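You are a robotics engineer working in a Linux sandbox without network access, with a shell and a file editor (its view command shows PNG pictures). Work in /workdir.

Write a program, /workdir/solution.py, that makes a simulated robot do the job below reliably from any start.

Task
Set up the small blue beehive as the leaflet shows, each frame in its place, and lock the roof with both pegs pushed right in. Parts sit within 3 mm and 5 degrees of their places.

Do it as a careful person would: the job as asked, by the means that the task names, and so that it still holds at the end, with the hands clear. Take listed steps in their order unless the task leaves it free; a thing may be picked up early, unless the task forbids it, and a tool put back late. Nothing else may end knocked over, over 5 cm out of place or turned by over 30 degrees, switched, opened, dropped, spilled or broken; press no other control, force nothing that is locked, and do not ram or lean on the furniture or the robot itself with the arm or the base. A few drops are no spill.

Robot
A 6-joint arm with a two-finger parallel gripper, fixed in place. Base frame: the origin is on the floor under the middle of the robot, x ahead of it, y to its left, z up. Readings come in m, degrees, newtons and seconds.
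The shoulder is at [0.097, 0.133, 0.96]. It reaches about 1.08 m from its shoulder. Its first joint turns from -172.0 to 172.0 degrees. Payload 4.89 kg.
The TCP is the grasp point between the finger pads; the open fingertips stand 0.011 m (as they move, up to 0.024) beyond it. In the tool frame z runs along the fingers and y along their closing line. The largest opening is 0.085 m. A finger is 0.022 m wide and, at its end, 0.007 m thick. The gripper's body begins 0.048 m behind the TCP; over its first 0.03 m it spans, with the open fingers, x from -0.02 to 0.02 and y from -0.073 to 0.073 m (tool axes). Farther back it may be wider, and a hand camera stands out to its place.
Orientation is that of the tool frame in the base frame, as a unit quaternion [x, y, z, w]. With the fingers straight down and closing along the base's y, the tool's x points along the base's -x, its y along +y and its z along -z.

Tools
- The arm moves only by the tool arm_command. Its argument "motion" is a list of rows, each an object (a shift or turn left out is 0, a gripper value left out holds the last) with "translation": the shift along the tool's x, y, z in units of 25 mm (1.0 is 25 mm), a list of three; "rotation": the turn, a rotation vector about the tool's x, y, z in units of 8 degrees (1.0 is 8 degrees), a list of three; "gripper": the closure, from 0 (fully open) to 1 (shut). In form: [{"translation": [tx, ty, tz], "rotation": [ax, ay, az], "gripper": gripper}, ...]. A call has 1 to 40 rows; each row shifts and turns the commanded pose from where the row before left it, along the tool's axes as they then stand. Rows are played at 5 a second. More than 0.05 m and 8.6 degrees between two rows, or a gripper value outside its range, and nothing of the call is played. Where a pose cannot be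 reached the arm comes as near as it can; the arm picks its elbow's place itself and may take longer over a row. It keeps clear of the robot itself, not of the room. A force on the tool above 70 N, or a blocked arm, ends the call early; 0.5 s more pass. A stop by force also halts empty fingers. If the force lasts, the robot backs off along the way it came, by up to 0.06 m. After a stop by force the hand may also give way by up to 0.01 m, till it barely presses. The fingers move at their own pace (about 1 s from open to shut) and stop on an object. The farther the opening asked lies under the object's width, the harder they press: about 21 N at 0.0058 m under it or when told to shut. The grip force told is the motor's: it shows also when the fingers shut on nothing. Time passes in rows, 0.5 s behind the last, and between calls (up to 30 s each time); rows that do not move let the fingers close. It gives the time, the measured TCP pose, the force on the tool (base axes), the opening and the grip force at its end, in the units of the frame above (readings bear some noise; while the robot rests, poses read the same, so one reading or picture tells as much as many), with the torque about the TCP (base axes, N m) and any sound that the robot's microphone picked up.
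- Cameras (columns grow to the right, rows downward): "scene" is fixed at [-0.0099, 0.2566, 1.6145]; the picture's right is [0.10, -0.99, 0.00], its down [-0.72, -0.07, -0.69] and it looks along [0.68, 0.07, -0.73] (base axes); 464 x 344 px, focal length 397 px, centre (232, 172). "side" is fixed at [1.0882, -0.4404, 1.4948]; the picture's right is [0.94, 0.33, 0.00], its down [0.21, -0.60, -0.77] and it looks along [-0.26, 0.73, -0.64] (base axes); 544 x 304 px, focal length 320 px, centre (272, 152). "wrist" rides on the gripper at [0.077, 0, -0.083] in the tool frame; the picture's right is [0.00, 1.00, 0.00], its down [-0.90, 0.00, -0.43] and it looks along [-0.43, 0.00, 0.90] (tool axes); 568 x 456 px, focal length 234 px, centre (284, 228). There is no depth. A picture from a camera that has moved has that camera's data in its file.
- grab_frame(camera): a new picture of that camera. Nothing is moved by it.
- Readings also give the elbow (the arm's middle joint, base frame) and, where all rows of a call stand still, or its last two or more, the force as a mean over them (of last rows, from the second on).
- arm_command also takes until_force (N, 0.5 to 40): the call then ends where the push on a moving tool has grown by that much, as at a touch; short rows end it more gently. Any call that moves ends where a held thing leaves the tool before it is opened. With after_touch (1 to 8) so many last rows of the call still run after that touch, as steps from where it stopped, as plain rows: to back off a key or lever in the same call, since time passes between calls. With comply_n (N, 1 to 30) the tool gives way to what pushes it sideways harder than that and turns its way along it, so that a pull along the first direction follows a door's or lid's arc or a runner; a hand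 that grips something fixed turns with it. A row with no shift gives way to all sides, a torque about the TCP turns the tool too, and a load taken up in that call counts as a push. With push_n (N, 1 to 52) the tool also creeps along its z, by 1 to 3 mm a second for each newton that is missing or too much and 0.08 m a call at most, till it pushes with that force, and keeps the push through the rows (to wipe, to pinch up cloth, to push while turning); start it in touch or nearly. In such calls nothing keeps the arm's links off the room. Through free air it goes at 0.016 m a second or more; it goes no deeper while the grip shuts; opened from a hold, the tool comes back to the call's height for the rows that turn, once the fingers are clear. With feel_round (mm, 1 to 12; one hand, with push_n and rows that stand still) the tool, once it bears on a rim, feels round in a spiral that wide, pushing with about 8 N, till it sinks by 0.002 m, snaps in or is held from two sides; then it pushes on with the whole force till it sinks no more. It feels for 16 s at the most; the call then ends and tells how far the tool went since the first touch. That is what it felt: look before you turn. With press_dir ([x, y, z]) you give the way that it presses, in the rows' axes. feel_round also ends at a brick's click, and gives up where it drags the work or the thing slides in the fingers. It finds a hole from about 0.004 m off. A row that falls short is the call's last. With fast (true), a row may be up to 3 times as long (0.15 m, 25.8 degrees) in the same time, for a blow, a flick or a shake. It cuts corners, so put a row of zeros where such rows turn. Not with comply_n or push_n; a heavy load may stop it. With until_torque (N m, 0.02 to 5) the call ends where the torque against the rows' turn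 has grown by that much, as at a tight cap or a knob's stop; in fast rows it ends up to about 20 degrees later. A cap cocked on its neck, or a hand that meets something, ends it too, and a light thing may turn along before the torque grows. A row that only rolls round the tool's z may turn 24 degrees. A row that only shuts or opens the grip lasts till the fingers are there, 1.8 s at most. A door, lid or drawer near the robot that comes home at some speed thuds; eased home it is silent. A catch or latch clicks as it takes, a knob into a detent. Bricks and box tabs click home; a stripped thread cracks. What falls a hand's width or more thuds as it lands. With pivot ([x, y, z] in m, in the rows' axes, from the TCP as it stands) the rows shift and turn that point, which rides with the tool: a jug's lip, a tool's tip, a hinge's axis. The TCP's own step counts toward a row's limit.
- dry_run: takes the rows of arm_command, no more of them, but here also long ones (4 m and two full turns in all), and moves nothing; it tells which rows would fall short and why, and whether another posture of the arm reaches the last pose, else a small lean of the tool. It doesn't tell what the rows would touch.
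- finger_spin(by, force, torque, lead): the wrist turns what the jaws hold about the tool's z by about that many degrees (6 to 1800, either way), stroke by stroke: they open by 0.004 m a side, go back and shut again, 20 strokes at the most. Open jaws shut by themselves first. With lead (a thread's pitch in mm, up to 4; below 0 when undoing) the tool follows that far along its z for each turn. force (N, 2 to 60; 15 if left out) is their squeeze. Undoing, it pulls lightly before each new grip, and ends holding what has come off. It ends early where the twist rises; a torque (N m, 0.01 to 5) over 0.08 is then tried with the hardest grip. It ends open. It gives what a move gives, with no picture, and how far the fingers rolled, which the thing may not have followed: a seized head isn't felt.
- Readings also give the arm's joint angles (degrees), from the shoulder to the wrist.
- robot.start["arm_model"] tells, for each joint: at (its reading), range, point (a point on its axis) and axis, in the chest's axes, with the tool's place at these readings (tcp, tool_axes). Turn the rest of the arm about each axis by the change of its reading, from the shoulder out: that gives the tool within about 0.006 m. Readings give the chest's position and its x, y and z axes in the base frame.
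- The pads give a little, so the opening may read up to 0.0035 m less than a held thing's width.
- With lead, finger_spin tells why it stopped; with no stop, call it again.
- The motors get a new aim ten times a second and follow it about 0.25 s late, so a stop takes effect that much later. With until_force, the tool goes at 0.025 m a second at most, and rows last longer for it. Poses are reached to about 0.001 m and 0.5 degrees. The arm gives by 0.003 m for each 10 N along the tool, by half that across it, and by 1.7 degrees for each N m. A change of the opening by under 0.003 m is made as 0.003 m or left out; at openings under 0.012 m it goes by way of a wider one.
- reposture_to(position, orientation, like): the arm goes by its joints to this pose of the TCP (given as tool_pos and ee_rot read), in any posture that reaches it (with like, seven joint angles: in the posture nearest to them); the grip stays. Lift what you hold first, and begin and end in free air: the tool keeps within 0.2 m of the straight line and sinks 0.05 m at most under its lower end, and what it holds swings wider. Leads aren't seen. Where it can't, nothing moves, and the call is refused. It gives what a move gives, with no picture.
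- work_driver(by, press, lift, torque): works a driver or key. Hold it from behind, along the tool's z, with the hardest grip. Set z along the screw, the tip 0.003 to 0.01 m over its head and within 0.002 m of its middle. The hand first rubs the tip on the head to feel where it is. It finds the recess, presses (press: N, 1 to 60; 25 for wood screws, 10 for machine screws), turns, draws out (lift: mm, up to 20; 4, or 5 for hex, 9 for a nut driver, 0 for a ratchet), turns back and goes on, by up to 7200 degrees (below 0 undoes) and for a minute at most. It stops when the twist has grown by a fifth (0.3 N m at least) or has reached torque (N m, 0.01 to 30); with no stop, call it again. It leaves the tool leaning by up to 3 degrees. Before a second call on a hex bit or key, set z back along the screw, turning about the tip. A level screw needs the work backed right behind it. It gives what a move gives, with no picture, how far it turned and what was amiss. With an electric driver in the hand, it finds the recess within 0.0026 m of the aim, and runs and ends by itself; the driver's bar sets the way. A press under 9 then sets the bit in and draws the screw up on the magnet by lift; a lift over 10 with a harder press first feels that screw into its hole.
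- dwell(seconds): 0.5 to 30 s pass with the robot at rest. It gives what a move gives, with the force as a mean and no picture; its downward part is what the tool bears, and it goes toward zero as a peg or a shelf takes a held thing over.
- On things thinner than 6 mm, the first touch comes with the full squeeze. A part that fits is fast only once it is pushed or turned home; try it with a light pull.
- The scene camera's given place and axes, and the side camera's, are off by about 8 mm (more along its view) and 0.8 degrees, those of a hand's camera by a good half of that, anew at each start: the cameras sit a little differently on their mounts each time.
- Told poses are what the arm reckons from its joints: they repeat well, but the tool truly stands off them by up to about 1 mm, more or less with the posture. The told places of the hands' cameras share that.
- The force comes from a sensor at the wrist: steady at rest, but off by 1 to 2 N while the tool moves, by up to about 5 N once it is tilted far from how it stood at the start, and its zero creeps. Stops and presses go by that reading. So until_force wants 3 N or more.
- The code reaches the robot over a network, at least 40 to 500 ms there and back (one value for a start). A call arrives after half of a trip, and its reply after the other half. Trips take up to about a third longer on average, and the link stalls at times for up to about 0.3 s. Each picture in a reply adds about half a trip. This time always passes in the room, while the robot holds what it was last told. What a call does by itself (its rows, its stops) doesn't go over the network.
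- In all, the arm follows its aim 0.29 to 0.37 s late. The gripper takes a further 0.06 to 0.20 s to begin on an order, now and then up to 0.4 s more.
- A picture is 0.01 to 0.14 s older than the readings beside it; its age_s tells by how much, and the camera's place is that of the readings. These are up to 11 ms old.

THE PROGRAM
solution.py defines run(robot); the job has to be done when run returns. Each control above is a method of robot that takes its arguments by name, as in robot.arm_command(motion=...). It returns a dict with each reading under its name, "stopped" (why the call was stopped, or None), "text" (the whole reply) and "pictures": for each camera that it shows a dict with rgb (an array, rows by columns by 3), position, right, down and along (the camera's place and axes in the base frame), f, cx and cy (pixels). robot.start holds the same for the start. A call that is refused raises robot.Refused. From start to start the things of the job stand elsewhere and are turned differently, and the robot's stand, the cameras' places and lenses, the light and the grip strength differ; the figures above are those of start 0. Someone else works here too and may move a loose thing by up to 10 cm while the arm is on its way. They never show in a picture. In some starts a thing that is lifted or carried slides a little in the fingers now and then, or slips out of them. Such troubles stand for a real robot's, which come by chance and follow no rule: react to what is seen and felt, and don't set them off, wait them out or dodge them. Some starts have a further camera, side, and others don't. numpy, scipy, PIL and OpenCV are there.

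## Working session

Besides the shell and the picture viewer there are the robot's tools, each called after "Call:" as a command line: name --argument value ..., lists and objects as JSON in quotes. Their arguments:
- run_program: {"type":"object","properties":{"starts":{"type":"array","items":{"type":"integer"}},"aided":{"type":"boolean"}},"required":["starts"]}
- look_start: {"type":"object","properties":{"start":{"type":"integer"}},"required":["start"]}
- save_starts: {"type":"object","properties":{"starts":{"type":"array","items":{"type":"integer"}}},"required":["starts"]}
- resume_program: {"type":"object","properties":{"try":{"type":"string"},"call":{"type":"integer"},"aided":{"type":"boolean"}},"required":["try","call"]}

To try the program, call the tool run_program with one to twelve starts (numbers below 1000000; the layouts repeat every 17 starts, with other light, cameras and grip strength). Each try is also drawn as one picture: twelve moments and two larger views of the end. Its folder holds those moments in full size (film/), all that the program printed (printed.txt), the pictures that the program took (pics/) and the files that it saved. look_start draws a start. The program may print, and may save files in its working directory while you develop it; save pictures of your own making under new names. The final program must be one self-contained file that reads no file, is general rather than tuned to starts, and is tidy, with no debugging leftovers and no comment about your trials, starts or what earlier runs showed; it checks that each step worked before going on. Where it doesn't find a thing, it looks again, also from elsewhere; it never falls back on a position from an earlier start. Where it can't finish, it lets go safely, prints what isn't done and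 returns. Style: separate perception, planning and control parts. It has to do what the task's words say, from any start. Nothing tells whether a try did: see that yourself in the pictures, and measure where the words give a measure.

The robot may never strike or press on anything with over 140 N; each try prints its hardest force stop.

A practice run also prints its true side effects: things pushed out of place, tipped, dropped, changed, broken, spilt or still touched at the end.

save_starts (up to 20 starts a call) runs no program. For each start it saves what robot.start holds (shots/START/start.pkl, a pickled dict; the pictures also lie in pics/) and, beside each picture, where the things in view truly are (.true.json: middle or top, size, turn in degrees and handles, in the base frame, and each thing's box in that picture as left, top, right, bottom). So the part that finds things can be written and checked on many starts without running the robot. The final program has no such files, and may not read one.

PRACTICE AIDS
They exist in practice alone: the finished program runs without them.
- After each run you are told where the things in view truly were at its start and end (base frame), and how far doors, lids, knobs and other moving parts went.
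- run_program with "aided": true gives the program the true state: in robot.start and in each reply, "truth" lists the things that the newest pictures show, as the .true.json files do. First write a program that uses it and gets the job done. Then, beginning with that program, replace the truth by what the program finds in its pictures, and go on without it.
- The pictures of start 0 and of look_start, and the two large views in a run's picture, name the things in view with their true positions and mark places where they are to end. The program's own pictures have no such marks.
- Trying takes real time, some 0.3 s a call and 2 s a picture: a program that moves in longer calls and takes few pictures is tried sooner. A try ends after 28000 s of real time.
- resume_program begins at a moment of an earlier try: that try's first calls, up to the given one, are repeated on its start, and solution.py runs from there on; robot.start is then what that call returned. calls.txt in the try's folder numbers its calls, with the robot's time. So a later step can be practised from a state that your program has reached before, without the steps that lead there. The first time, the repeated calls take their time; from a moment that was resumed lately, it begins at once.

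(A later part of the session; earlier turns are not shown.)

View /workdir/v/a.png

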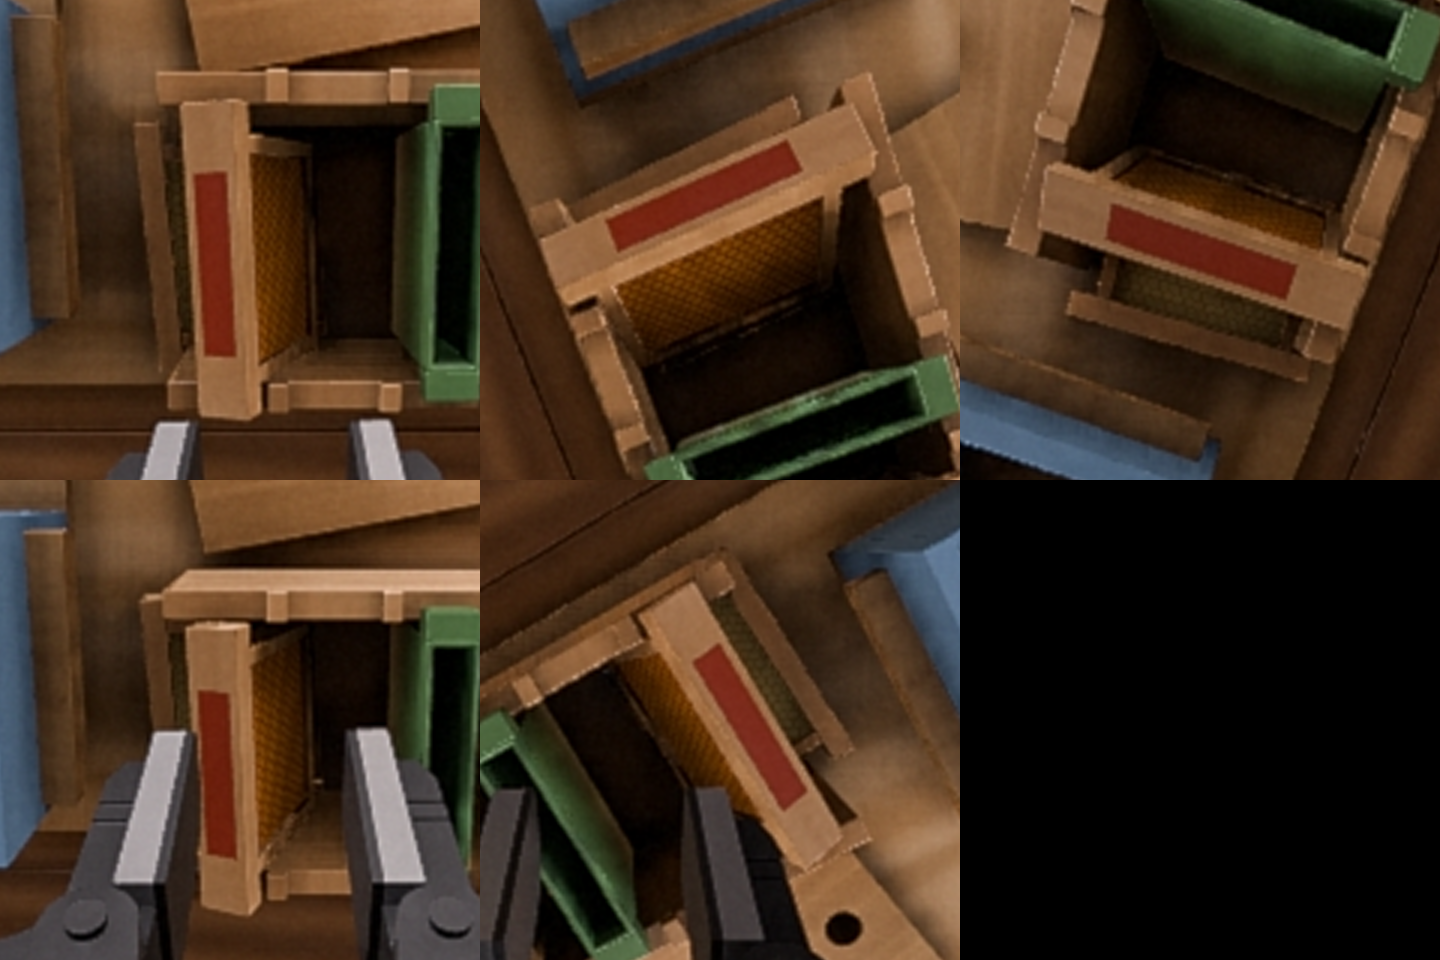

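```bash
cd /workdir && wc -l src/*.py && cat src/d4_scene.py
```

```text
   304 src/a_geometry.py
   166 src/b_shapes.py
   315 src/c_vision.py
   214 src/d1_find.py
   170 src/d2_fallen.py
    98 src/d3_hive.py
   220 src/d4_scene.py
    85 src/e_kinematics.py
   175 src/f_clearance.py
   374 src/g_grips.py
   158 src/h_control.py
   568 src/i_job.py
  2847 total
# ======================================================================================
# Perception: what stands where
# ======================================================================================

STEADY = freedom((1.2, 1.2, 0.35), (0.05, 0.05, 1.2))
SEATED = freedom(0.6, 0.6)
RESTING = freedom((30, 30, 0.8), (0.1, 0.1, 20))
TILTED = freedom((30, 30, 6), (5, 5, 20))
FIRM = freedom((0.25, 0.15, 0.25), (0.1, 0.25, 0.15))
# Ways in which a held part may have shifted: the support below which each is tried, the least number of edge points
# that it takes, its freedom, and the grid that is searched.
SLIDES = [(0.92, 0, freedom((0.4, 0.2, 4), (0.3, 1, 0.4)), offset_grid(zs=span(9, 1.5) + 6)),
          (0.8, 0, freedom((0.4, 0.2, 4), (0.3, 4, 0.4)),
           offset_grid(zs=span(12, 1.5) + 3, turns=span(20, 2.5), axis=Y)),
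          (0.7, 80, freedom((3, 0.4, 6), (1.5, 8, 2)),
           offset_grid(span(12, 1.5), zs=span(12, 1.5) + 3, turns=span(20, 2.5), axis=Y))]
TWISTS = [(0.8, 0, freedom((1, 0.4, 4), (1, 3, 10)), offset_grid(zs=span(6, 1.5) + 3, turns=span(30, 1)))]
WEDGES = [(0.85, 0, freedom((1, 1.5, 3), (5, 2, 5)), offset_grid(zs=span(3, 1.5), turns=span(14, 1), axis=axis))
          for axis in (X, Z)]
GROUNDS = MM * np.array([0, -12])  # the board and the table
LEDGES = MM * np.array([12, 22, 122])  # the hive's floor, the gate's holder and the crown board
TABLE = [box((-900, 900), (-500, 900), (-100, -12))]
LEAFLET = [box((-900, 900), (255, 900), (-12, 275))]
ROOF_FRONT = SHAPES["roof"].only("front")
ROOF_PLACE = shift(z=75 * MM)
FRAMES = ("honey frame", "wax frame", "feeder")
BOARD_COLOUR = np.array([0.408, 0.333, 0.259])


class Thing:
    """A part of the kit, or a stand. While it sits in another thing or in the hand, it moves with that."""

    def __init__(self, kind, shape, at):
        self.kind, self.shape = kind, shape
        self.base, self.local = None, at

    @property
    def at(self):
        return self.local if self.base is None else self.base.at @ self.local

    @at.setter
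    def at(self, at):
        self.local = at if self.base is None else inverse(self.base.at) @ at

    @property
    def middle(self):
        return apply(self.at, self.shape.middle)

    def attach(self, base):
        at, self.base = self.at, base
        self.at = at


def levelled(at):
    return flat_pose(*at[:3, 3], yaw_of(at))


class Scene:
    """What is known to stand on the table. `bench` is the frame of the hive as it was first found."""

    def __init__(self):
        self.hive, self.bench, self.things = None, None, []

    def begin(self, hive):
        self.hive = Thing("hive", HIVE, hive)
        self.bench = hive
        self.things = [self.hive]

    def bodies(self, *without):
        return [(TABLE, self.bench), (LEAFLET, self.bench)] + [
            (thing.shape.solids, thing.at) for thing in self.things if thing not in without]

    def occluders(self, *without):
        return self.bodies(*without)[2:]

    def blanket(self, height):
        """A body that covers the whole table up to a height, for ways that must clear things not yet seen."""
        return [box((-900, 900), (-500, 900), (-100, height / MM))], self.bench

    def parts(self, kind):
        return [thing for thing in self.things if thing.kind == kind]

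    def loose(self):
        return [thing for thing in self.things if thing.kind in SHAPES and thing.base is None]

    def missing(self):
        return [kind for kind, count in COUNTS.items() if len(self.parts(kind)) < count]

    def site(self, step):
        """The pose of the thing that takes a step's part. A peg goes through the roof and the hive: for it, the
        pose is shifted sideways so that the place lies between their two holes."""
        at = self.parts(step.site)[0].at
        if step.site != "roof":
            return at
        hole = step.place[:3, 3]
        return at @ shift(x=(apply(inverse(at) @ self.hive.at @ ROOF_PLACE, hole) - hole)[0] / 2)

    def add_board(self, views):
        found = settle(BOARD, views, self.bench @ shift(y=-55 * MM), 40, 4, bodies=self.occluders())
        self.things.append(Thing("board", BOARD, found.at))

    def colour_gains(self, views):
        """The factors for red, green and blue that give the board its own colour in these views."""
        points = apply(self.parts("board")[0].at, MM * np.array([(x, y, 1) for x, y in lattice(span(400, 20),
                                                                                              span(140, 20))]))
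        seen = np.median(np.vstack([view.values_at(view.rgb, points, self.occluders()) for view in views]), 0)
        return np.clip(BOARD_COLOUR * seen.sum() / seen, 0.75, 1.33)

    def find(self, kind, faces, views, middle, size, levels):
        area = self.bench @ shift(*apply(inverse(self.bench), middle)[:2])
        return find(SHAPES[kind], faces, views, area, size, levels, self.bodies()[:1] + self.occluders(),
                    COUNTS[kind] - len(self.parts(kind)))

    def add_parts(self, views):
        """Takes stock of the parts as they are laid out."""
        for kind in self.missing():
            poses = self.find(kind, top_faces(kind), views, apply(self.bench, (0.02, -0.04, 0)), (1.2, 0.6), GROUNDS)
            self.things += [Thing(kind, SHAPES[kind], at) for at in poses]
        self.add_stands(views)

    def stray(self, kind, views, middle):
        """A missing part that these views of a point seem to show, however it may lie; or None."""
        small, shape = tumbled_faces(kind), SHAPES[kind]
        level = self.find(kind, top_faces(kind) + small, views, middle, (0.44, 0.44),
                          [*GROUNDS, *LEDGES] if small else GROUNDS)
        guesses = [] if small else guess_poses(kind, views, middle, 0.25, self.bodies())
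        best = likeliest(shape, views, level + guesses, self.occluders())
        if best.good(0.6, 100):
            level = [at for at in level if apart(shape, at, best.at) < 4 * MM] or [best.at]
        if level and (kind not in FRAMES or frame_kind(views, level[0], self.occluders()) == kind):
            return Thing(kind, shape, level[0])
        return None

    def add_stands(self, views):
        """Adds the stands that the feeder and the gate come in."""
        for feeder in self.parts("feeder"):
            self.add_stand("rack", RACK, views, [feeder.at @ shift(x * MM, 0, -97 * MM) for x in span(92, 46)])
        for gate in self.parts("gate"):
            self.add_stand("holder", HOLDER, views, [gate.at, gate.at @ turn(Z, 180)])

    def add_stand(self, kind, shape, views, guesses):
        if self.parts(kind):
            return
        near = nearest_views(views, guesses[0][:3, 3] + 0.05 * Z, 4) or views
        found = max((settle(shape, near, at, 4, 2, bodies=self.occluders(), tries=1) for at in guesses),
                    key=lambda found: found.support)
        self.things.append(Thing(kind, shape, found.at))

    def gone(self, thing, view):
        """Whether the view shows clearly that a thing is no longer where it was."""
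        found = fit(thing.shape, [view], thing.at, STEADY, (4, 3, 2), self.occluders(thing))
        return (found.count >= max(50, len(thing.shape.points) / 6) and found.support < 0.3
                and unit(view.eye - thing.middle)[2] > 0.6)

    def track(self, thing, views):
        """Fits a resting thing near where it was last seen. Tells whether it is there; None if it is out of sight."""
        bodies = self.occluders(thing)
        at = levelled(thing.at) if thing is self.hive else thing.at
        found = fit(thing.shape, views, at, STEADY, bodies=bodies)
        if found.count < (120 if thing is self.hive else 25):
            return None
        if found.support < 0.72:
            moved = settle(thing.shape, views, at, 8, 8, RESTING, bodies)
            found = moved if moved.good(found.support + 0.1, 40) else found
        if found.support < 0.65 and thing is not self.hive and thing.shape.radius > 40 * MM:
            tilted = fit(thing.shape, views, found.at, TILTED, (6, 5, 4, 3, 2, 1.5, 1.5), bodies)
            found = tilted if tilted.good(found.support + 0.15, 40) else found
        if found.good(0.5):
            thing.at = found.at
        return found.good(0.5)

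    def refit(self, thing, views):
        """Fits a loose part anew, however it may lie. Tells whether it is there."""
        bodies = self.occluders(thing)
        steady = fit(thing.shape, views, thing.at, STEADY, bodies=bodies)
        free = likeliest(thing.shape, views, [thing.at], bodies)
        turned = free.count and gap(free.at, thing.at)[1] > 45 and free.evidence > steady.evidence
        found = free if turned or free.good(steady.support + 0.08, 50) else steady
        there = (found.good(0.55 if found.at[2, 2] > 0.999 else 0.67, 40)
                 and stands_out(thing.shape, views, found.at, bodies))
        if there:
            thing.at = found.at
        return there

    def track_placed(self, thing, views, guesses):
        """Fits a part that may not have gone all the way in. Tells whether it is there; None if it is out of sight."""
        bodies = self.occluders(thing)
        found = fit(thing.shape, views, guesses[0], SEATED, bodies=bodies)
        if found.count < 20:
            return None
        if found.support < 0.9:
            other = max((fit(thing.shape, views, guess, TILTED, (8, 6, 5, 4, 3, 2, 1.5, 1.5), bodies)
                         for guess in guesses), key=lambda other: other.support)
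            found = other if other.support > found.support + 0.12 else found
        if found.good(0.55):
            thing.at = found.at
        return found.good(0.55)

    def track_held(self, thing, view, gripped, wedged, bumped):
        """Fits the part in the hand, given its pose there so far. Gives that pose, or a new one if it has slid.

        Left to itself, a part only sinks between the pads: any other shift has to show very clearly.
        """
        side = view.tool[:3, 1]
        ahead = unit(np.cross(side, -Z))
        pads = pose(apply(view.tool, (0, 0, fingertip(view.opening) - 6 * MM)),
                    np.column_stack([ahead, side, np.cross(ahead, side)]))
        at, bodies = view.tool @ gripped, self.occluders(thing)
        firm = found = fit(thing.shape, [view], at, FIRM, bodies=bodies, frame=pads)
        shifts = [*(WEDGES if wedged else ()), *SLIDES, *(TWISTS if thing.kind == "crown board" else ())]
        for enough, least, free, grid in shifts:
            if found.support < enough and firm.count >= least:
                slid = best_fit(thing.shape, [view], at, pads, grid, 2, free, bodies)
                sunk = apply(at - slid.at, thing.shape.middle)[2] > 1 * MM and gap(at, slid.at)[1] < 3
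                needed = max(found.support + 0.1, 0 if sunk or wedged or bumped else firm.support + 0.33)
                found = slid if slid.good(needed) and apart(thing.shape, found.at, slid.at) > 1.3 * MM else found
        if not found.good(0.5):
            return gripped
        thing.at = found.at
        return gripped if found is firm else thing.local
```

```bash
cd /workdir && cat src/i_job.py
```

```text
# ======================================================================================
# The job: looking for things
# ======================================================================================

# Where the camera is pointed, in mm from the hive; some with its distance, heading and lean.
HIVE_SIGHTS = [((0, 0, 116), 0.2, 0, -15), ((0, 0, 116), 0.2, -60, 5), ((0, 0, 116), 0.2, -130, -10),
               ((0, -40, 90), 0.25, 0, 25), ((0, 0, 116), 0.2, 60, 5), ((0, 0, 116), 0.2, 130, -10)]
SURVEY = [(-350, 70, 60), (-200, 70, 60), (-330, -120, 0), (-120, -120, 0), (80, -120, 0), (260, -120, 0),
          (420, -100, 0), (350, 70, 60), (200, 90, 60)]
SEARCH = [(x, y, 50) for x in span(440, 220) for y in (-140, 90)]
ROUND_SIGHTS = [((0, 0), 0), ((-60, 40), 70), ((60, 40), -70), ((0, -80), 0), ((0, 70), 150)]
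HIGHEST = 205 * MM


class Scout:
    """Takes the hand camera round to find things, and keeps the scene up to date."""

    def __init__(self, mover, start):
        self.mover, self.start = mover, start
        self.arm, self.planner, self.scene = mover.arm, mover.planner, mover.scene

    def room_views(self):
        """Pictures of the room: those of the start first, then new ones from high up all round the robot."""
        top = tool_pose(self.start)
        for name, picture in self.start["pictures"].items():
            yield View(picture, top, self.start["gripper_width"]) if name == "wrist" else View(picture)
        below = [([box((-2000, 2000), (-2000, 2000), (-500, -30))], pose(top[:3, 3]))]
        for bearing in (0, 40, -40, 80, -80):
            point = self.planner.arm.foot * (1, 1, 0) + apply(turn(Z, bearing), (0.5, 0, top[2, 3] + 0.1))
            legs = self.planner.route(self.arm.at, hand_pose(point, bearing), self.mover.load(), [], below)
            if legs is not None:
                self.mover.follow(legs)
                yield self.arm.look()

    def find_hive(self):
        """Finds the hive, and with it the hand camera's true place. Gives the views taken of it."""
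        for room in self.room_views():
            for rough in spot_hive(room, self.start["tool_pos"][2]):
                away = rough[:3, 1] @ (rough[:3, 3] - self.planner.arm.foot) > 0
                self.scene.begin(rough @ turn(Z, 0 if away else 180))
                view = self.mover.visit(apply(rough, (0, 0, 116 * MM)), 0.36, lean=-10, height=HIGHEST)
                found = view and sight_hive(view, self.scene.bench)
                if not found or not found.good(0.6):
                    continue
                self.scene.begin(found.at)
                views = [view, *filter(None, (self.mover.visit(apply(found.at, MM * np.array(point)), *sight)
                                              for point, *sight in HIVE_SIGHTS))]
                found, mount = calibrate(views, found.at)
                if found.good(0.6):
                    self.scene.begin(found.at)
                    self.arm.mount = mount
                    return views
        raise DeadEnd("the hive was not found")

    def survey(self):
        """Finds the hive, looks over the whole board and takes stock of the parts."""
        views = self.find_hive()
        views += filter(None, (self.mover.visit(apply(self.scene.bench, MM * np.array(spot)), 0.29) for spot in SURVEY))
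        self.scene.add_board(views)
        gains = self.scene.colour_gains(views)
        self.arm.gains = self.arm.gains * gains
        for view in views:
            view.balance(gains)
        self.scene.add_parts(views)
        for kind in self.scene.missing():
            self.search(kind, self.scene.hive.middle)
        self.scene.add_stands(views)

    def inspect(self, point):
        """Close views of a point from three sides."""
        return list(filter(None, (self.mover.visit(point, 0.21, heading, lean, 50 * MM)
                                  for heading, lean in ((0, 20), (70, 5), (-70, 5)))))

    def view_side(self, at, marks, least):
        """A view of marks on the side of a part that faces along its -y, if there is one so square on."""
        marks, bodies, ahead = apply(at, marks), self.scene.occluders(), at[:3, 1]

        def shows(eye):
            return np.mean((unit(marks - eye) @ ahead) * ~hidden(eye, marks, bodies)) > least

        heading = np.degrees(np.arctan2(ahead[1], ahead[0])) - yaw_of(self.scene.bench) - 90
        return self.mover.visit(marks.mean(0), 0.27, heading, 20, shows=shows)

    def confirm(self, part, views=()):
        """Looks closely at a loose part and fits it anew. If it is not there, it is forgotten."""
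        views = [*views, *self.inspect(part.middle)]
        if part.kind == "gate":
            face = part.shape.points[part.shape.points[:, 1] < -3 * MM]
            sides = (self.view_side(part.at @ turn(Z, angle), face, least)
                     for least, angle in itertools.product((0.6, 0.4), (0, 180)))
            views += itertools.islice(filter(None, sides), 1)
        if not self.scene.refit(part, views):
            self.scene.things.remove(part)

    def add_strays(self, views, point):
        """Takes note of the missing parts that these views of a point show, once a close look has borne them out."""
        for kind in self.scene.missing():
            part = self.scene.stray(kind, views, point)
            if part is not None:
                self.scene.things.append(part)
                self.confirm(part, views)

    def look_round(self, point, turned):
        """Looks at a point from all round, and takes note of the parts that have come there or left it.

        Those that have come are placed first: they may hide others, which would then seem to have left.
        """
        point = apply(self.scene.bench, (*apply(inverse(self.scene.bench), point)[:2], 50 * MM))
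        views = list(filter(None, (self.mover.visit(point + self.scene.bench[:3, :2] @ offset * MM, 0.32,
                                                    heading + turned, height=HIGHEST)
                                   for offset, heading in ROUND_SIGHTS)))
        if len(views) < 3:
            return
        self.add_strays(views, point)
        left = [part for part in self.scene.loose()
                if self.scene.gone(part, views[0]) and self.scene.track(part, views) is False]
        for part in left:
            self.scene.things.remove(part)
        if left:
            self.add_strays(views, point)

    def search(self, kind, near, turns=(0,)):
        """Looks for the missing parts of a kind round a point, then all over the table, the nearest spots first."""
        spots = sorted(apply(self.scene.bench, MM * np.array(SEARCH)), key=lambda spot: np.linalg.norm(spot - near))
        for turned, spot in itertools.product(turns, [near, *spots]):
            if kind in self.scene.missing():
                self.look_round(spot, turned)

    def lose(self, part):
        """Forgets where a part is, and looks for it again."""
        if part in self.scene.things:
            self.scene.things.remove(part)
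        self.search(part.kind, part.middle)

    def examine(self, part):
        """Makes sure of where a loose part is, and looks for it if it is not there."""
        self.confirm(part)
        self.search(part.kind, part.middle)

    def view_front(self, at, least):
        """A view of the side of the roof that is its front if it has this pose."""
        return self.view_side(at, ROOF_FRONT.points[::3], least)

    def orient_roof(self, roof):
        """Finds out which long side of the roof is its front, from the holes and the number on it."""
        for least, angle in itertools.product((0.55, 0.4, 0.25), (0, 180)):
            view = self.view_front(roof.at @ turn(Z, angle), least)
            if view is None:
                continue
            if not self.scene.track(roof, [view]):
                self.examine(roof)
                raise Mishap("the roof is not where it was")
            found = check(ROOF_FRONT, [view], roof.at @ turn(Z, angle), self.scene.occluders(roof))
            if found.count >= 30 and not 0.3 < found.support < 0.5:
                roof.at = roof.at @ turn(Z, angle if found.support > 0.4 else angle + 180)
                return

    def track_site(self, step, views):
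        """Fits the thing that takes a step's part, and the thing that this sits on."""
        site = self.scene.parts(step.site)[0]
        for thing in (site.base, site):
            if thing is not None and thing.kind != "board":
                self.scene.track(thing, views)

    def check_hive(self):
        """Takes close views of the hive and fits it anew, also if it has been pushed aside. Gives the views."""
        hive = self.scene.hive
        views = self.inspect(apply(hive.at, HIVE.top))
        if self.scene.track(hive, views) is False:
            moved = settle(HIVE, views, hive.at, 100, 30, RESTING, self.scene.occluders(hive))
            if moved.good(0.65, 200):
                hive.at = moved.at
        return views

    def sits(self, part, step, views):
        """Whether the views show a part in its place; None if it is out of sight."""
        self.track_site(step, views)
        site = self.scene.parts(step.site)[0]
        guesses = [site.at @ pose(-MM * short * step.way) @ step.rest for short in (0, 5, 10, 16)]
        seen = self.scene.track_placed(part, views, guesses)
        return seen and bool(step.met_by(inverse(site.at) @ part.at))

    def verify(self, part, step, views):
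        """Whether a part sits in its place. Unless these views show it so, close ones are taken as well."""
        return (self.sits(part, step, views)
                or self.sits(part, step, views + self.inspect(apply(part.at, part.shape.top))))

    def displaced(self, step, views):
        """Whether a step's part has clearly left its place."""
        self.track_site(step, views)
        seated = fit(step.part.shape, views, step.part.at, SEATED, bodies=self.scene.occluders(step.part))
        return seated.count >= 60 and seated.support < 0.6 and self.verify(step.part, step, views) is False


# ======================================================================================
# The job: taking parts and putting them in
# ======================================================================================

# Offsets from the true line for one go after another at putting a part in: ahead, aside and twisted (mm).
NUDGES = [(0, 0, 0), (0, 0, 0), (1, 0, 0), (-1, 0, 0), (0, 1, 0), (0, -1, 0), (0, 0, 1), (0, 0, -1),
          (2, 0, 0), (-2, 0, 0)]
# How far short of its place in each of these things a part may be felt to stop, and still count as there (mm).
SHORTFALL = {"hive": 2.2, "roof": 2.2, "crown board": 4.5, "board": 6}


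class Fitter:
    """Takes parts and puts them in their places, checking each move by sight and by touch."""

    def __init__(self, mover, scout):
        self.mover, self.scout = mover, scout
        self.arm, self.planner, self.scene = mover.arm, mover.planner, mover.scene
        self.handling = Handling(self.planner, self.scene)
        self.gripped, self.wedged, self.origin, self.trail = None, False, None, []

    def review(self, part):
        """Looks at a part and what lies round it. Whatever has left its place is looked for again."""
        view = self.arm.look()
        lost = [part] if self.scene.track(part, [view]) is False else [
            thing for thing in self.scene.loose()
            if thing is not part and np.linalg.norm(thing.middle - part.middle) < 0.2 and self.scene.gone(thing, view)]
        if lost:
            self.mover.back_off()
            self.scout.lose(lost[0])
            raise Mishap(f"the {lost[0].kind} is not where it was")

    def drag(self, part, tool, move):
        """Presses lightly on a part with the shut fingers, and draws it over the ground."""
        self.arm.shut()
        if self.mover.travel(shift(z=LIFT) @ tool):
            self.review(part)
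            self.mover.feel(shift(z=-6 * MM) @ tool, 4, 2 * MM)
            self.mover.feel(shift(z=-2.5 * MM) @ self.arm.aim, 12, 1 * MM)
            self.mover.feel(pose(move) @ self.arm.aim, 8, 3 * MM)
            self.mover.follow([line(self.arm.at, shift(z=LIFT) @ self.arm.at)])
            part.at = pose((self.arm.at - tool)[:3, 3] * (1, 1, 0)) @ part.at

    def shove(self, tool, move):
        """Pushes the hive aside with the shut fingers, and looks where it has come to stand."""
        self.arm.shut()
        if self.mover.travel(tool):
            self.mover.reach(pose(move) @ tool, 20, 2 * MM)
            pushed = max(0, gap(tool, self.arm.at)[0] - RUN_UP)
            self.scene.hive.at = pose(pushed * unit(move)) @ self.scene.hive.at
            self.mover.follow([line(self.arm.at, tool)])
            self.scout.check_hive()

    def make_room(self, part, step):
        """Shifts a part that no grip reaches, or as a last resort the hive that hems it in."""
        dragging, shoving = step and self.handling.plan_nudge(part, step), self.handling.plan_shove(part)
        if not dragging and not (shoving and self.handling.troubles(part)):
            dragging = self.handling.plan_drag(part)
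        if dragging:
            self.drag(part, *dragging)
        elif shoving:
            self.shove(*shoving)

    def come_to(self, part, step):
        """Brings the open hand before a part. Gives the way to take it and the step that the grip is for."""
        for _ in range(3):
            plan = (step and self.handling.plan(part, step)) or self.handling.plan_aside(part)
            if plan is None:
                self.make_room(part, step)
                break
            taking, target = plan
            planned = part.at = part.at @ taking.symmetry
            before = self.planner.standoff(planned @ taking.grip.tool, Load(taking.opening), self.scene.bodies(part))
            if not self.mover.travel(before):
                self.handling.failed.append(planned @ taking.grip.tool)
                continue
            self.arm.open(taking.opening)
            self.review(part)
            if part.kind == "cork":
                part.at = min((part.at @ turn(Z, angle) for angle in span(30, 1)), key=lambda at: gap(at, planned)[1])
            distance, angle = gap(planned @ taking.grip.tool, part.at @ taking.grip.tool)
            if distance < 4 * MM and angle < 5:
                self.mover.follow([line(self.arm.at, part.at @ inverse(planned) @ self.arm.at)])
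                return taking, target
        self.handling.failed.append(pose(part.middle))
        self.scout.examine(part)
        raise Mishap(f"the hand cannot get at the {part.kind}")

    def close_in(self, part, taking):
        """Puts the fingers round a part and shuts them. Tells what went wrong, if anything."""
        for _ in range(2):
            aim = part.at @ taking.grip.tool
            if not self.mover.reach(aim, 5, 4 * MM):
                return f"the fingers met something at the {part.kind}"
            self.review(part)
            if gap(aim, part.at @ taking.grip.tool)[0] > 3 * MM:
                return f"the {part.kind} is not quite where it was"
            if gap(self.arm.at, part.at @ taking.grip.tool)[0] < 1.2 * MM:
                break
        self.arm.shut()
        if not -5 * MM < self.arm.opening - taking.grip.width < 2.5 * MM:
            self.arm.open(taking.opening)
            return f"the grip on the {part.kind} failed"
        return None

    def take(self, part, step):
        """Takes a part and lifts it a little. Gives the step that the grip is for."""
        taking, target = self.come_to(part, step)
        trouble = self.close_in(part, taking)
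        if trouble:
            self.handling.failed.append(part.at @ taking.grip.tool)
            self.mover.back_off()
            self.scout.examine(part)
            raise Mishap(trouble)
        off = untwist(inverse(part.at @ taking.grip.tool) @ self.arm.at) * (1, 0, 1, 0, 1, 0)
        self.origin, self.trail = part.at, []
        square = taking.grip.square
        self.wedged = self.arm.opening > square.width + 0.4 * MM
        self.mover.held, self.mover.width, self.mover.bumped = part, max(square.width, self.arm.opening), False
        part.base, part.local = self.arm, inverse((taking.grip if self.wedged else square).tool @ twist(off))
        self.gripped = part.local
        out = self.planner.way_out(self.arm.at, self.mover.load(), self.scene.bodies(part))
        self.mover.feel(shift(z=LIFT) @ self.arm.at if out is None else out, 14, 3 * MM)
        return target

    def tool_for(self, step, local):
        """Where the tool is when the held part has this pose in the step's site."""
        return self.scene.site(step) @ local @ inverse(self.mover.held.local)

    def line_up(self, step, stop):
        """Holds the part at a stop before its place, by what the camera sees of both."""
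        for _ in range(3):
            aim = self.tool_for(step, stop)
            if gap(self.arm.aim, aim)[0] > 1 * MM and not self.mover.reach(aim, 8, 5 * MM):
                raise Mishap(f"the {step.kind} met something on its way")
            view = self.arm.look()
            self.gripped = self.scene.track_held(self.mover.held, view, self.gripped, self.wedged, self.mover.bumped)
            self.scout.track_site(step, [view])
            if gap(aim, self.tool_for(step, stop))[0] < 2 * MM:
                break

    def slide_in(self, step, ahead, aside, twisted):
        """One go at moving the part from the last stop into its place, nudged by so many millimetres off the true
        line. It goes on until it is felt to arrive, or as far as the fingers can. Tells whether it got there."""
        part, side, last_stop = self.mover.held, self.arm.at[:3, 1], self.tool_for(step, step.stops[-1])
        way = self.scene.site(step)[:3, :3] @ step.way
        early = self.handling.release_gap(self.tool_for(step, step.place), self.mover.width, way,
                                          self.scene.bodies(part))
        if early is None:
            early = self.handling.release_gap(self.tool_for(step, step.place), self.mover.width, way,
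                                              self.scene.bodies(part), -0.7 * MM)
        if early is None:
            raise Mishap(f"the {step.kind} has shifted too far in the fingers")
        middle, across = pose(part.middle), np.array([unit(np.cross(side, way)), side])
        spin = turn(way, np.degrees(twisted * 1.5 * MM / max(part.shape.radius, 0.05)))
        start = pose(MM * np.array([ahead, aside]) @ across) @ middle @ spin @ inverse(middle) @ last_stop
        self.mover.feel(start, 8, 3 * MM)
        self.arm.trim(start, across, 0.55 * MM)
        end = self.tool_for(step, step.before(early))
        depth = (end - self.arm.at)[:3, 3] @ way + (0 if early else 6 * MM)
        self.mover.feel(pose(depth * way) @ self.arm.aim, 6 if step.site == "roof" else 4, 1.5 * MM)
        if (end - self.arm.at)[:3, 3] @ way > SHORTFALL[step.site] * MM:
            self.mover.follow([line(self.arm.at, last_stop)])
            return False
        if early:
            self.arm.trim(end, across[1:], 0.4 * MM)
        return True

    def put_in(self, step):
        """Brings the held part into its place, as far as the fingers can go with it."""
        if not self.mover.travel(self.tool_for(step, step.stops[0])):
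            raise Mishap(f"there is no way for the {step.kind}")
        for stop in step.stops:
            self.line_up(step, stop)
            self.trail.append(self.arm.at)
        for number, nudge in enumerate(NUDGES):
            if number:
                self.line_up(step, step.stops[-1])
            if self.slide_in(step, *nudge):
                return
        raise Mishap(f"the {step.kind} does not go in")

    def let_go(self, step):
        """Lets go of the part where the step has brought it, and draws back. Gives the part if it sits in its place."""
        part, site = self.mover.release(), self.scene.parts(step.site)[0]
        part.at = site.at @ step.rest
        self.mover.back_off()
        views = [self.arm.look()]
        if step.site == "board":
            if not self.scene.track(part, views):
                self.scout.examine(part)
            return None
        part.attach(site)
        if part.kind == "roof":
            views += filter(None, [self.scout.view_front(part.at, 0.4)])
        if not self.scout.verify(part, step, views):
            part.attach(None)
            self.scout.examine(part)
            raise Mishap(f"the {part.kind} does not sit right")
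        if part.kind == "roof" and check(ROOF_FRONT, views, part.at).support < 0.3:
            part.attach(None)
            part.at = part.at @ turn(Z, 180)
            raise Mishap("the roof is on back to front")
        return part

    def move(self, part, step):
        """Takes a part towards a step's place, or without a step out of the way. Gives it once it sits in its place."""
        target = self.take(part, step)
        self.put_in(target)
        return self.let_go(target)

    def put_back(self):
        """Sets the held part down: on a free stretch of the board, or where it was taken from."""
        part, bodies = self.mover.held, self.scene.bodies(self.mover.held)
        while self.trail:
            self.mover.feel(self.trail.pop(), 15, 5 * MM)
        back = [set_down(part.kind, inverse(self.scene.parts("board")[0].at) @ self.origin)]
        spots = [(self.handling.placing(inverse(part.local), self.mover.width, spot, bodies), spot)
                 for _, spot in self.handling.spots(part)]
        spots = [spot for _, spot in sorted((pair for pair in spots if pair[0] is not None), key=lambda pair: pair[0])]
        for spot in back + spots if self.origin[2, 2] > 0.999 and part.kind != "gate" else spots + back:
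            if self.mover.travel(self.tool_for(spot, spot.stops[0])):
                self.put_in(spot)
                self.let_go(spot)
                return

    def empty_hand(self):
        """After a mishap: puts back what is still held, and looks for what has slipped out."""
        try:
            if self.mover.holds():
                self.handling.failed.append(self.origin @ inverse(self.gripped))
                self.put_back()
        except Mishap as mishap:
            print(f"while putting it back: {mishap}")
        if self.mover.holds():
            self.arm.feel(shift(z=-self.arm.at[2, 3] + self.scene.bench[2, 3]) @ self.arm.at, 4, 4 * MM)
        if self.mover.held is not None:
            part = self.mover.release()
            self.scene.things.remove(part)
            self.mover.back_off()
            self.scout.lose(part)

    def push_home(self, step):
        """Pushes a peg right in with the shut fingers. Tells whether it was felt to be in."""
        def tool(distance):
            return self.scene.parts("roof")[0].at @ step.before(distance) @ PEG_PUSH.tool

        self.arm.shut()
        if not self.mover.travel(tool(25 * MM)):
            raise Mishap("there is no way to the peg")
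        self.scout.track_site(step, [self.arm.look()])
        self.mover.feel(tool(-3 * MM), 4, 1.5 * MM)
        short = (tool(0) - self.arm.at)[:3, 3] @ self.scene.parts("roof")[0].at[:3, 1]
        self.mover.follow([line(self.arm.at, tool(25 * MM))])
        return short < 2.5 * MM


# ======================================================================================
# The job: the leaflet's steps in their order
# ======================================================================================

MOST_MISHAPS, MOST_GOES = 7, 14
COVERS = {"crown board": FRAMES, "roof": ("crown board", "cork", "queen cage")}
# Besides mishaps, these are what views that show too little to work with can raise.
SETBACKS = (Mishap, ValueError, LookupError, cv2.error)


class Job:
    def __init__(self, robot):
        planner, self.scene = Planner(robot.start), Scene()
        self.mover = Mover(Arm(robot, planner.bracket), planner, self.scene)
        self.scout = Scout(self.mover, robot.start)
        self.fitter = Fitter(self.mover, self.scout)
        self.steps, self.locked = leaflet(), False
        self.goes, self.mishaps = collections.Counter(), collections.Counter()

    def steps_of(self, *kinds):
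        return [step for step in self.steps if step.kind in kinds]

    def choose(self, step):
        """The loose part for a step. Of two alike, it is one that lies in the other's way, else the one that has given
        less trouble, else the nearer one."""
        self.scout.search(step.kind, self.scene.hive.middle, (35, -35))
        if step.kind in self.scene.missing():
            raise DeadEnd(f"the {step.kind} was not found")
        handling = self.fitter.handling
        return min((part for part in self.scene.loose() if part.kind == step.kind),
                   key=lambda part: (not handling.in_the_way(part, step), handling.troubles(part),
                                     np.linalg.norm(part.middle - self.scene.hive.middle)))

    def found_in_place(self, step):
        """A loose part that has come to sit in the step's place already, or None."""
        site = self.scene.parts(step.site)[0]
        for part in self.scene.loose():
            if part.kind == step.kind and step.met_by(inverse(site.at) @ part.at):
                part.attach(site)
                return part
        return None

    def recheck(self, steps, views):
        """Makes sure that the parts of these steps still sit in their places; else they are to be done again."""
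        for step in steps:
            if self.scout.displaced(step, views):
                part, step.part = step.part, None
                part.attach(None)
                self.scout.examine(part)
                step.part = self.found_in_place(step)
        if any(step.part is None for step in steps):
            raise Mishap("an earlier part has left its place")

    def carry_out(self, step):
        """One go at a step. Before the crown board or the roof covers other parts, those are checked once more."""
        if step.kind in COVERS:
            self.recheck(self.steps_of(*COVERS[step.kind]), self.scout.check_hive())
        elif self.mishaps[step.name] > 1 and step.site == "hive":
            self.scout.check_hive()
        part = self.choose(step)
        if part.kind == "roof":
            self.scout.orient_roof(part)
        step.part = self.found_in_place(step)
        if step.part is not None:
            return
        if blocker := self.fitter.handling.blocker(part, step):
            self.fitter.move(blocker, None)
        else:
            step.part = self.fitter.move(part, step)

    def lock(self):
        """Pushes both pegs right in, and looks at the finished hive once more."""
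        pegs = self.steps_of("peg")
        for step in pegs:
            if not any(self.fitter.push_home(step) for _ in range(3)):
                raise Mishap(f"{step.name}: it does not go right in")
        roof = self.scene.parts("roof")[0]
        views = list(filter(None, [self.mover.visit(apply(roof.at, (0, -75 * MM, 0)), 0.25, 0, 25)]))
        self.recheck(pegs, views)
        self.locked = True

    def next_task(self):
        """The name of what is to be done next, and the call that has a go at it."""
        if not self.scene.parts("board"):
            return "taking stock", self.scout.survey
        for step in self.steps:
            if step.part is None:
                return step.name, functools.partial(self.carry_out, step)
        return "pegs pushed right in", self.lock

    def work(self):
        while not self.locked:
            name, task = self.next_task()
            self.goes[name] += 1
            if self.goes[name] > MOST_GOES or self.mishaps[name] > MOST_MISHAPS:
                raise DeadEnd(f"too many tries at: {name}")
            try:
                self.fitter.empty_hand()
                task()
            except SETBACKS as setback:
                print(f"{name}: {setback}")
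                self.mishaps[name] += 1

    def run(self):
        try:
            self.work()
            print("the hive is set up and locked")
        except DeadEnd as trouble:
            undone = [step.name for step in self.steps if step.part is None]
            print(f"gave up ({trouble}); not done: {', '.join([*undone, 'pegs pushed right in'])}")
        with contextlib.suppress(*SETBACKS):
            self.fitter.empty_hand()
            if self.scene.hive is not None:
                self.mover.visit(self.scene.hive.middle, 0.4, lean=10)


def run(robot):
    Job(robot).run()
```

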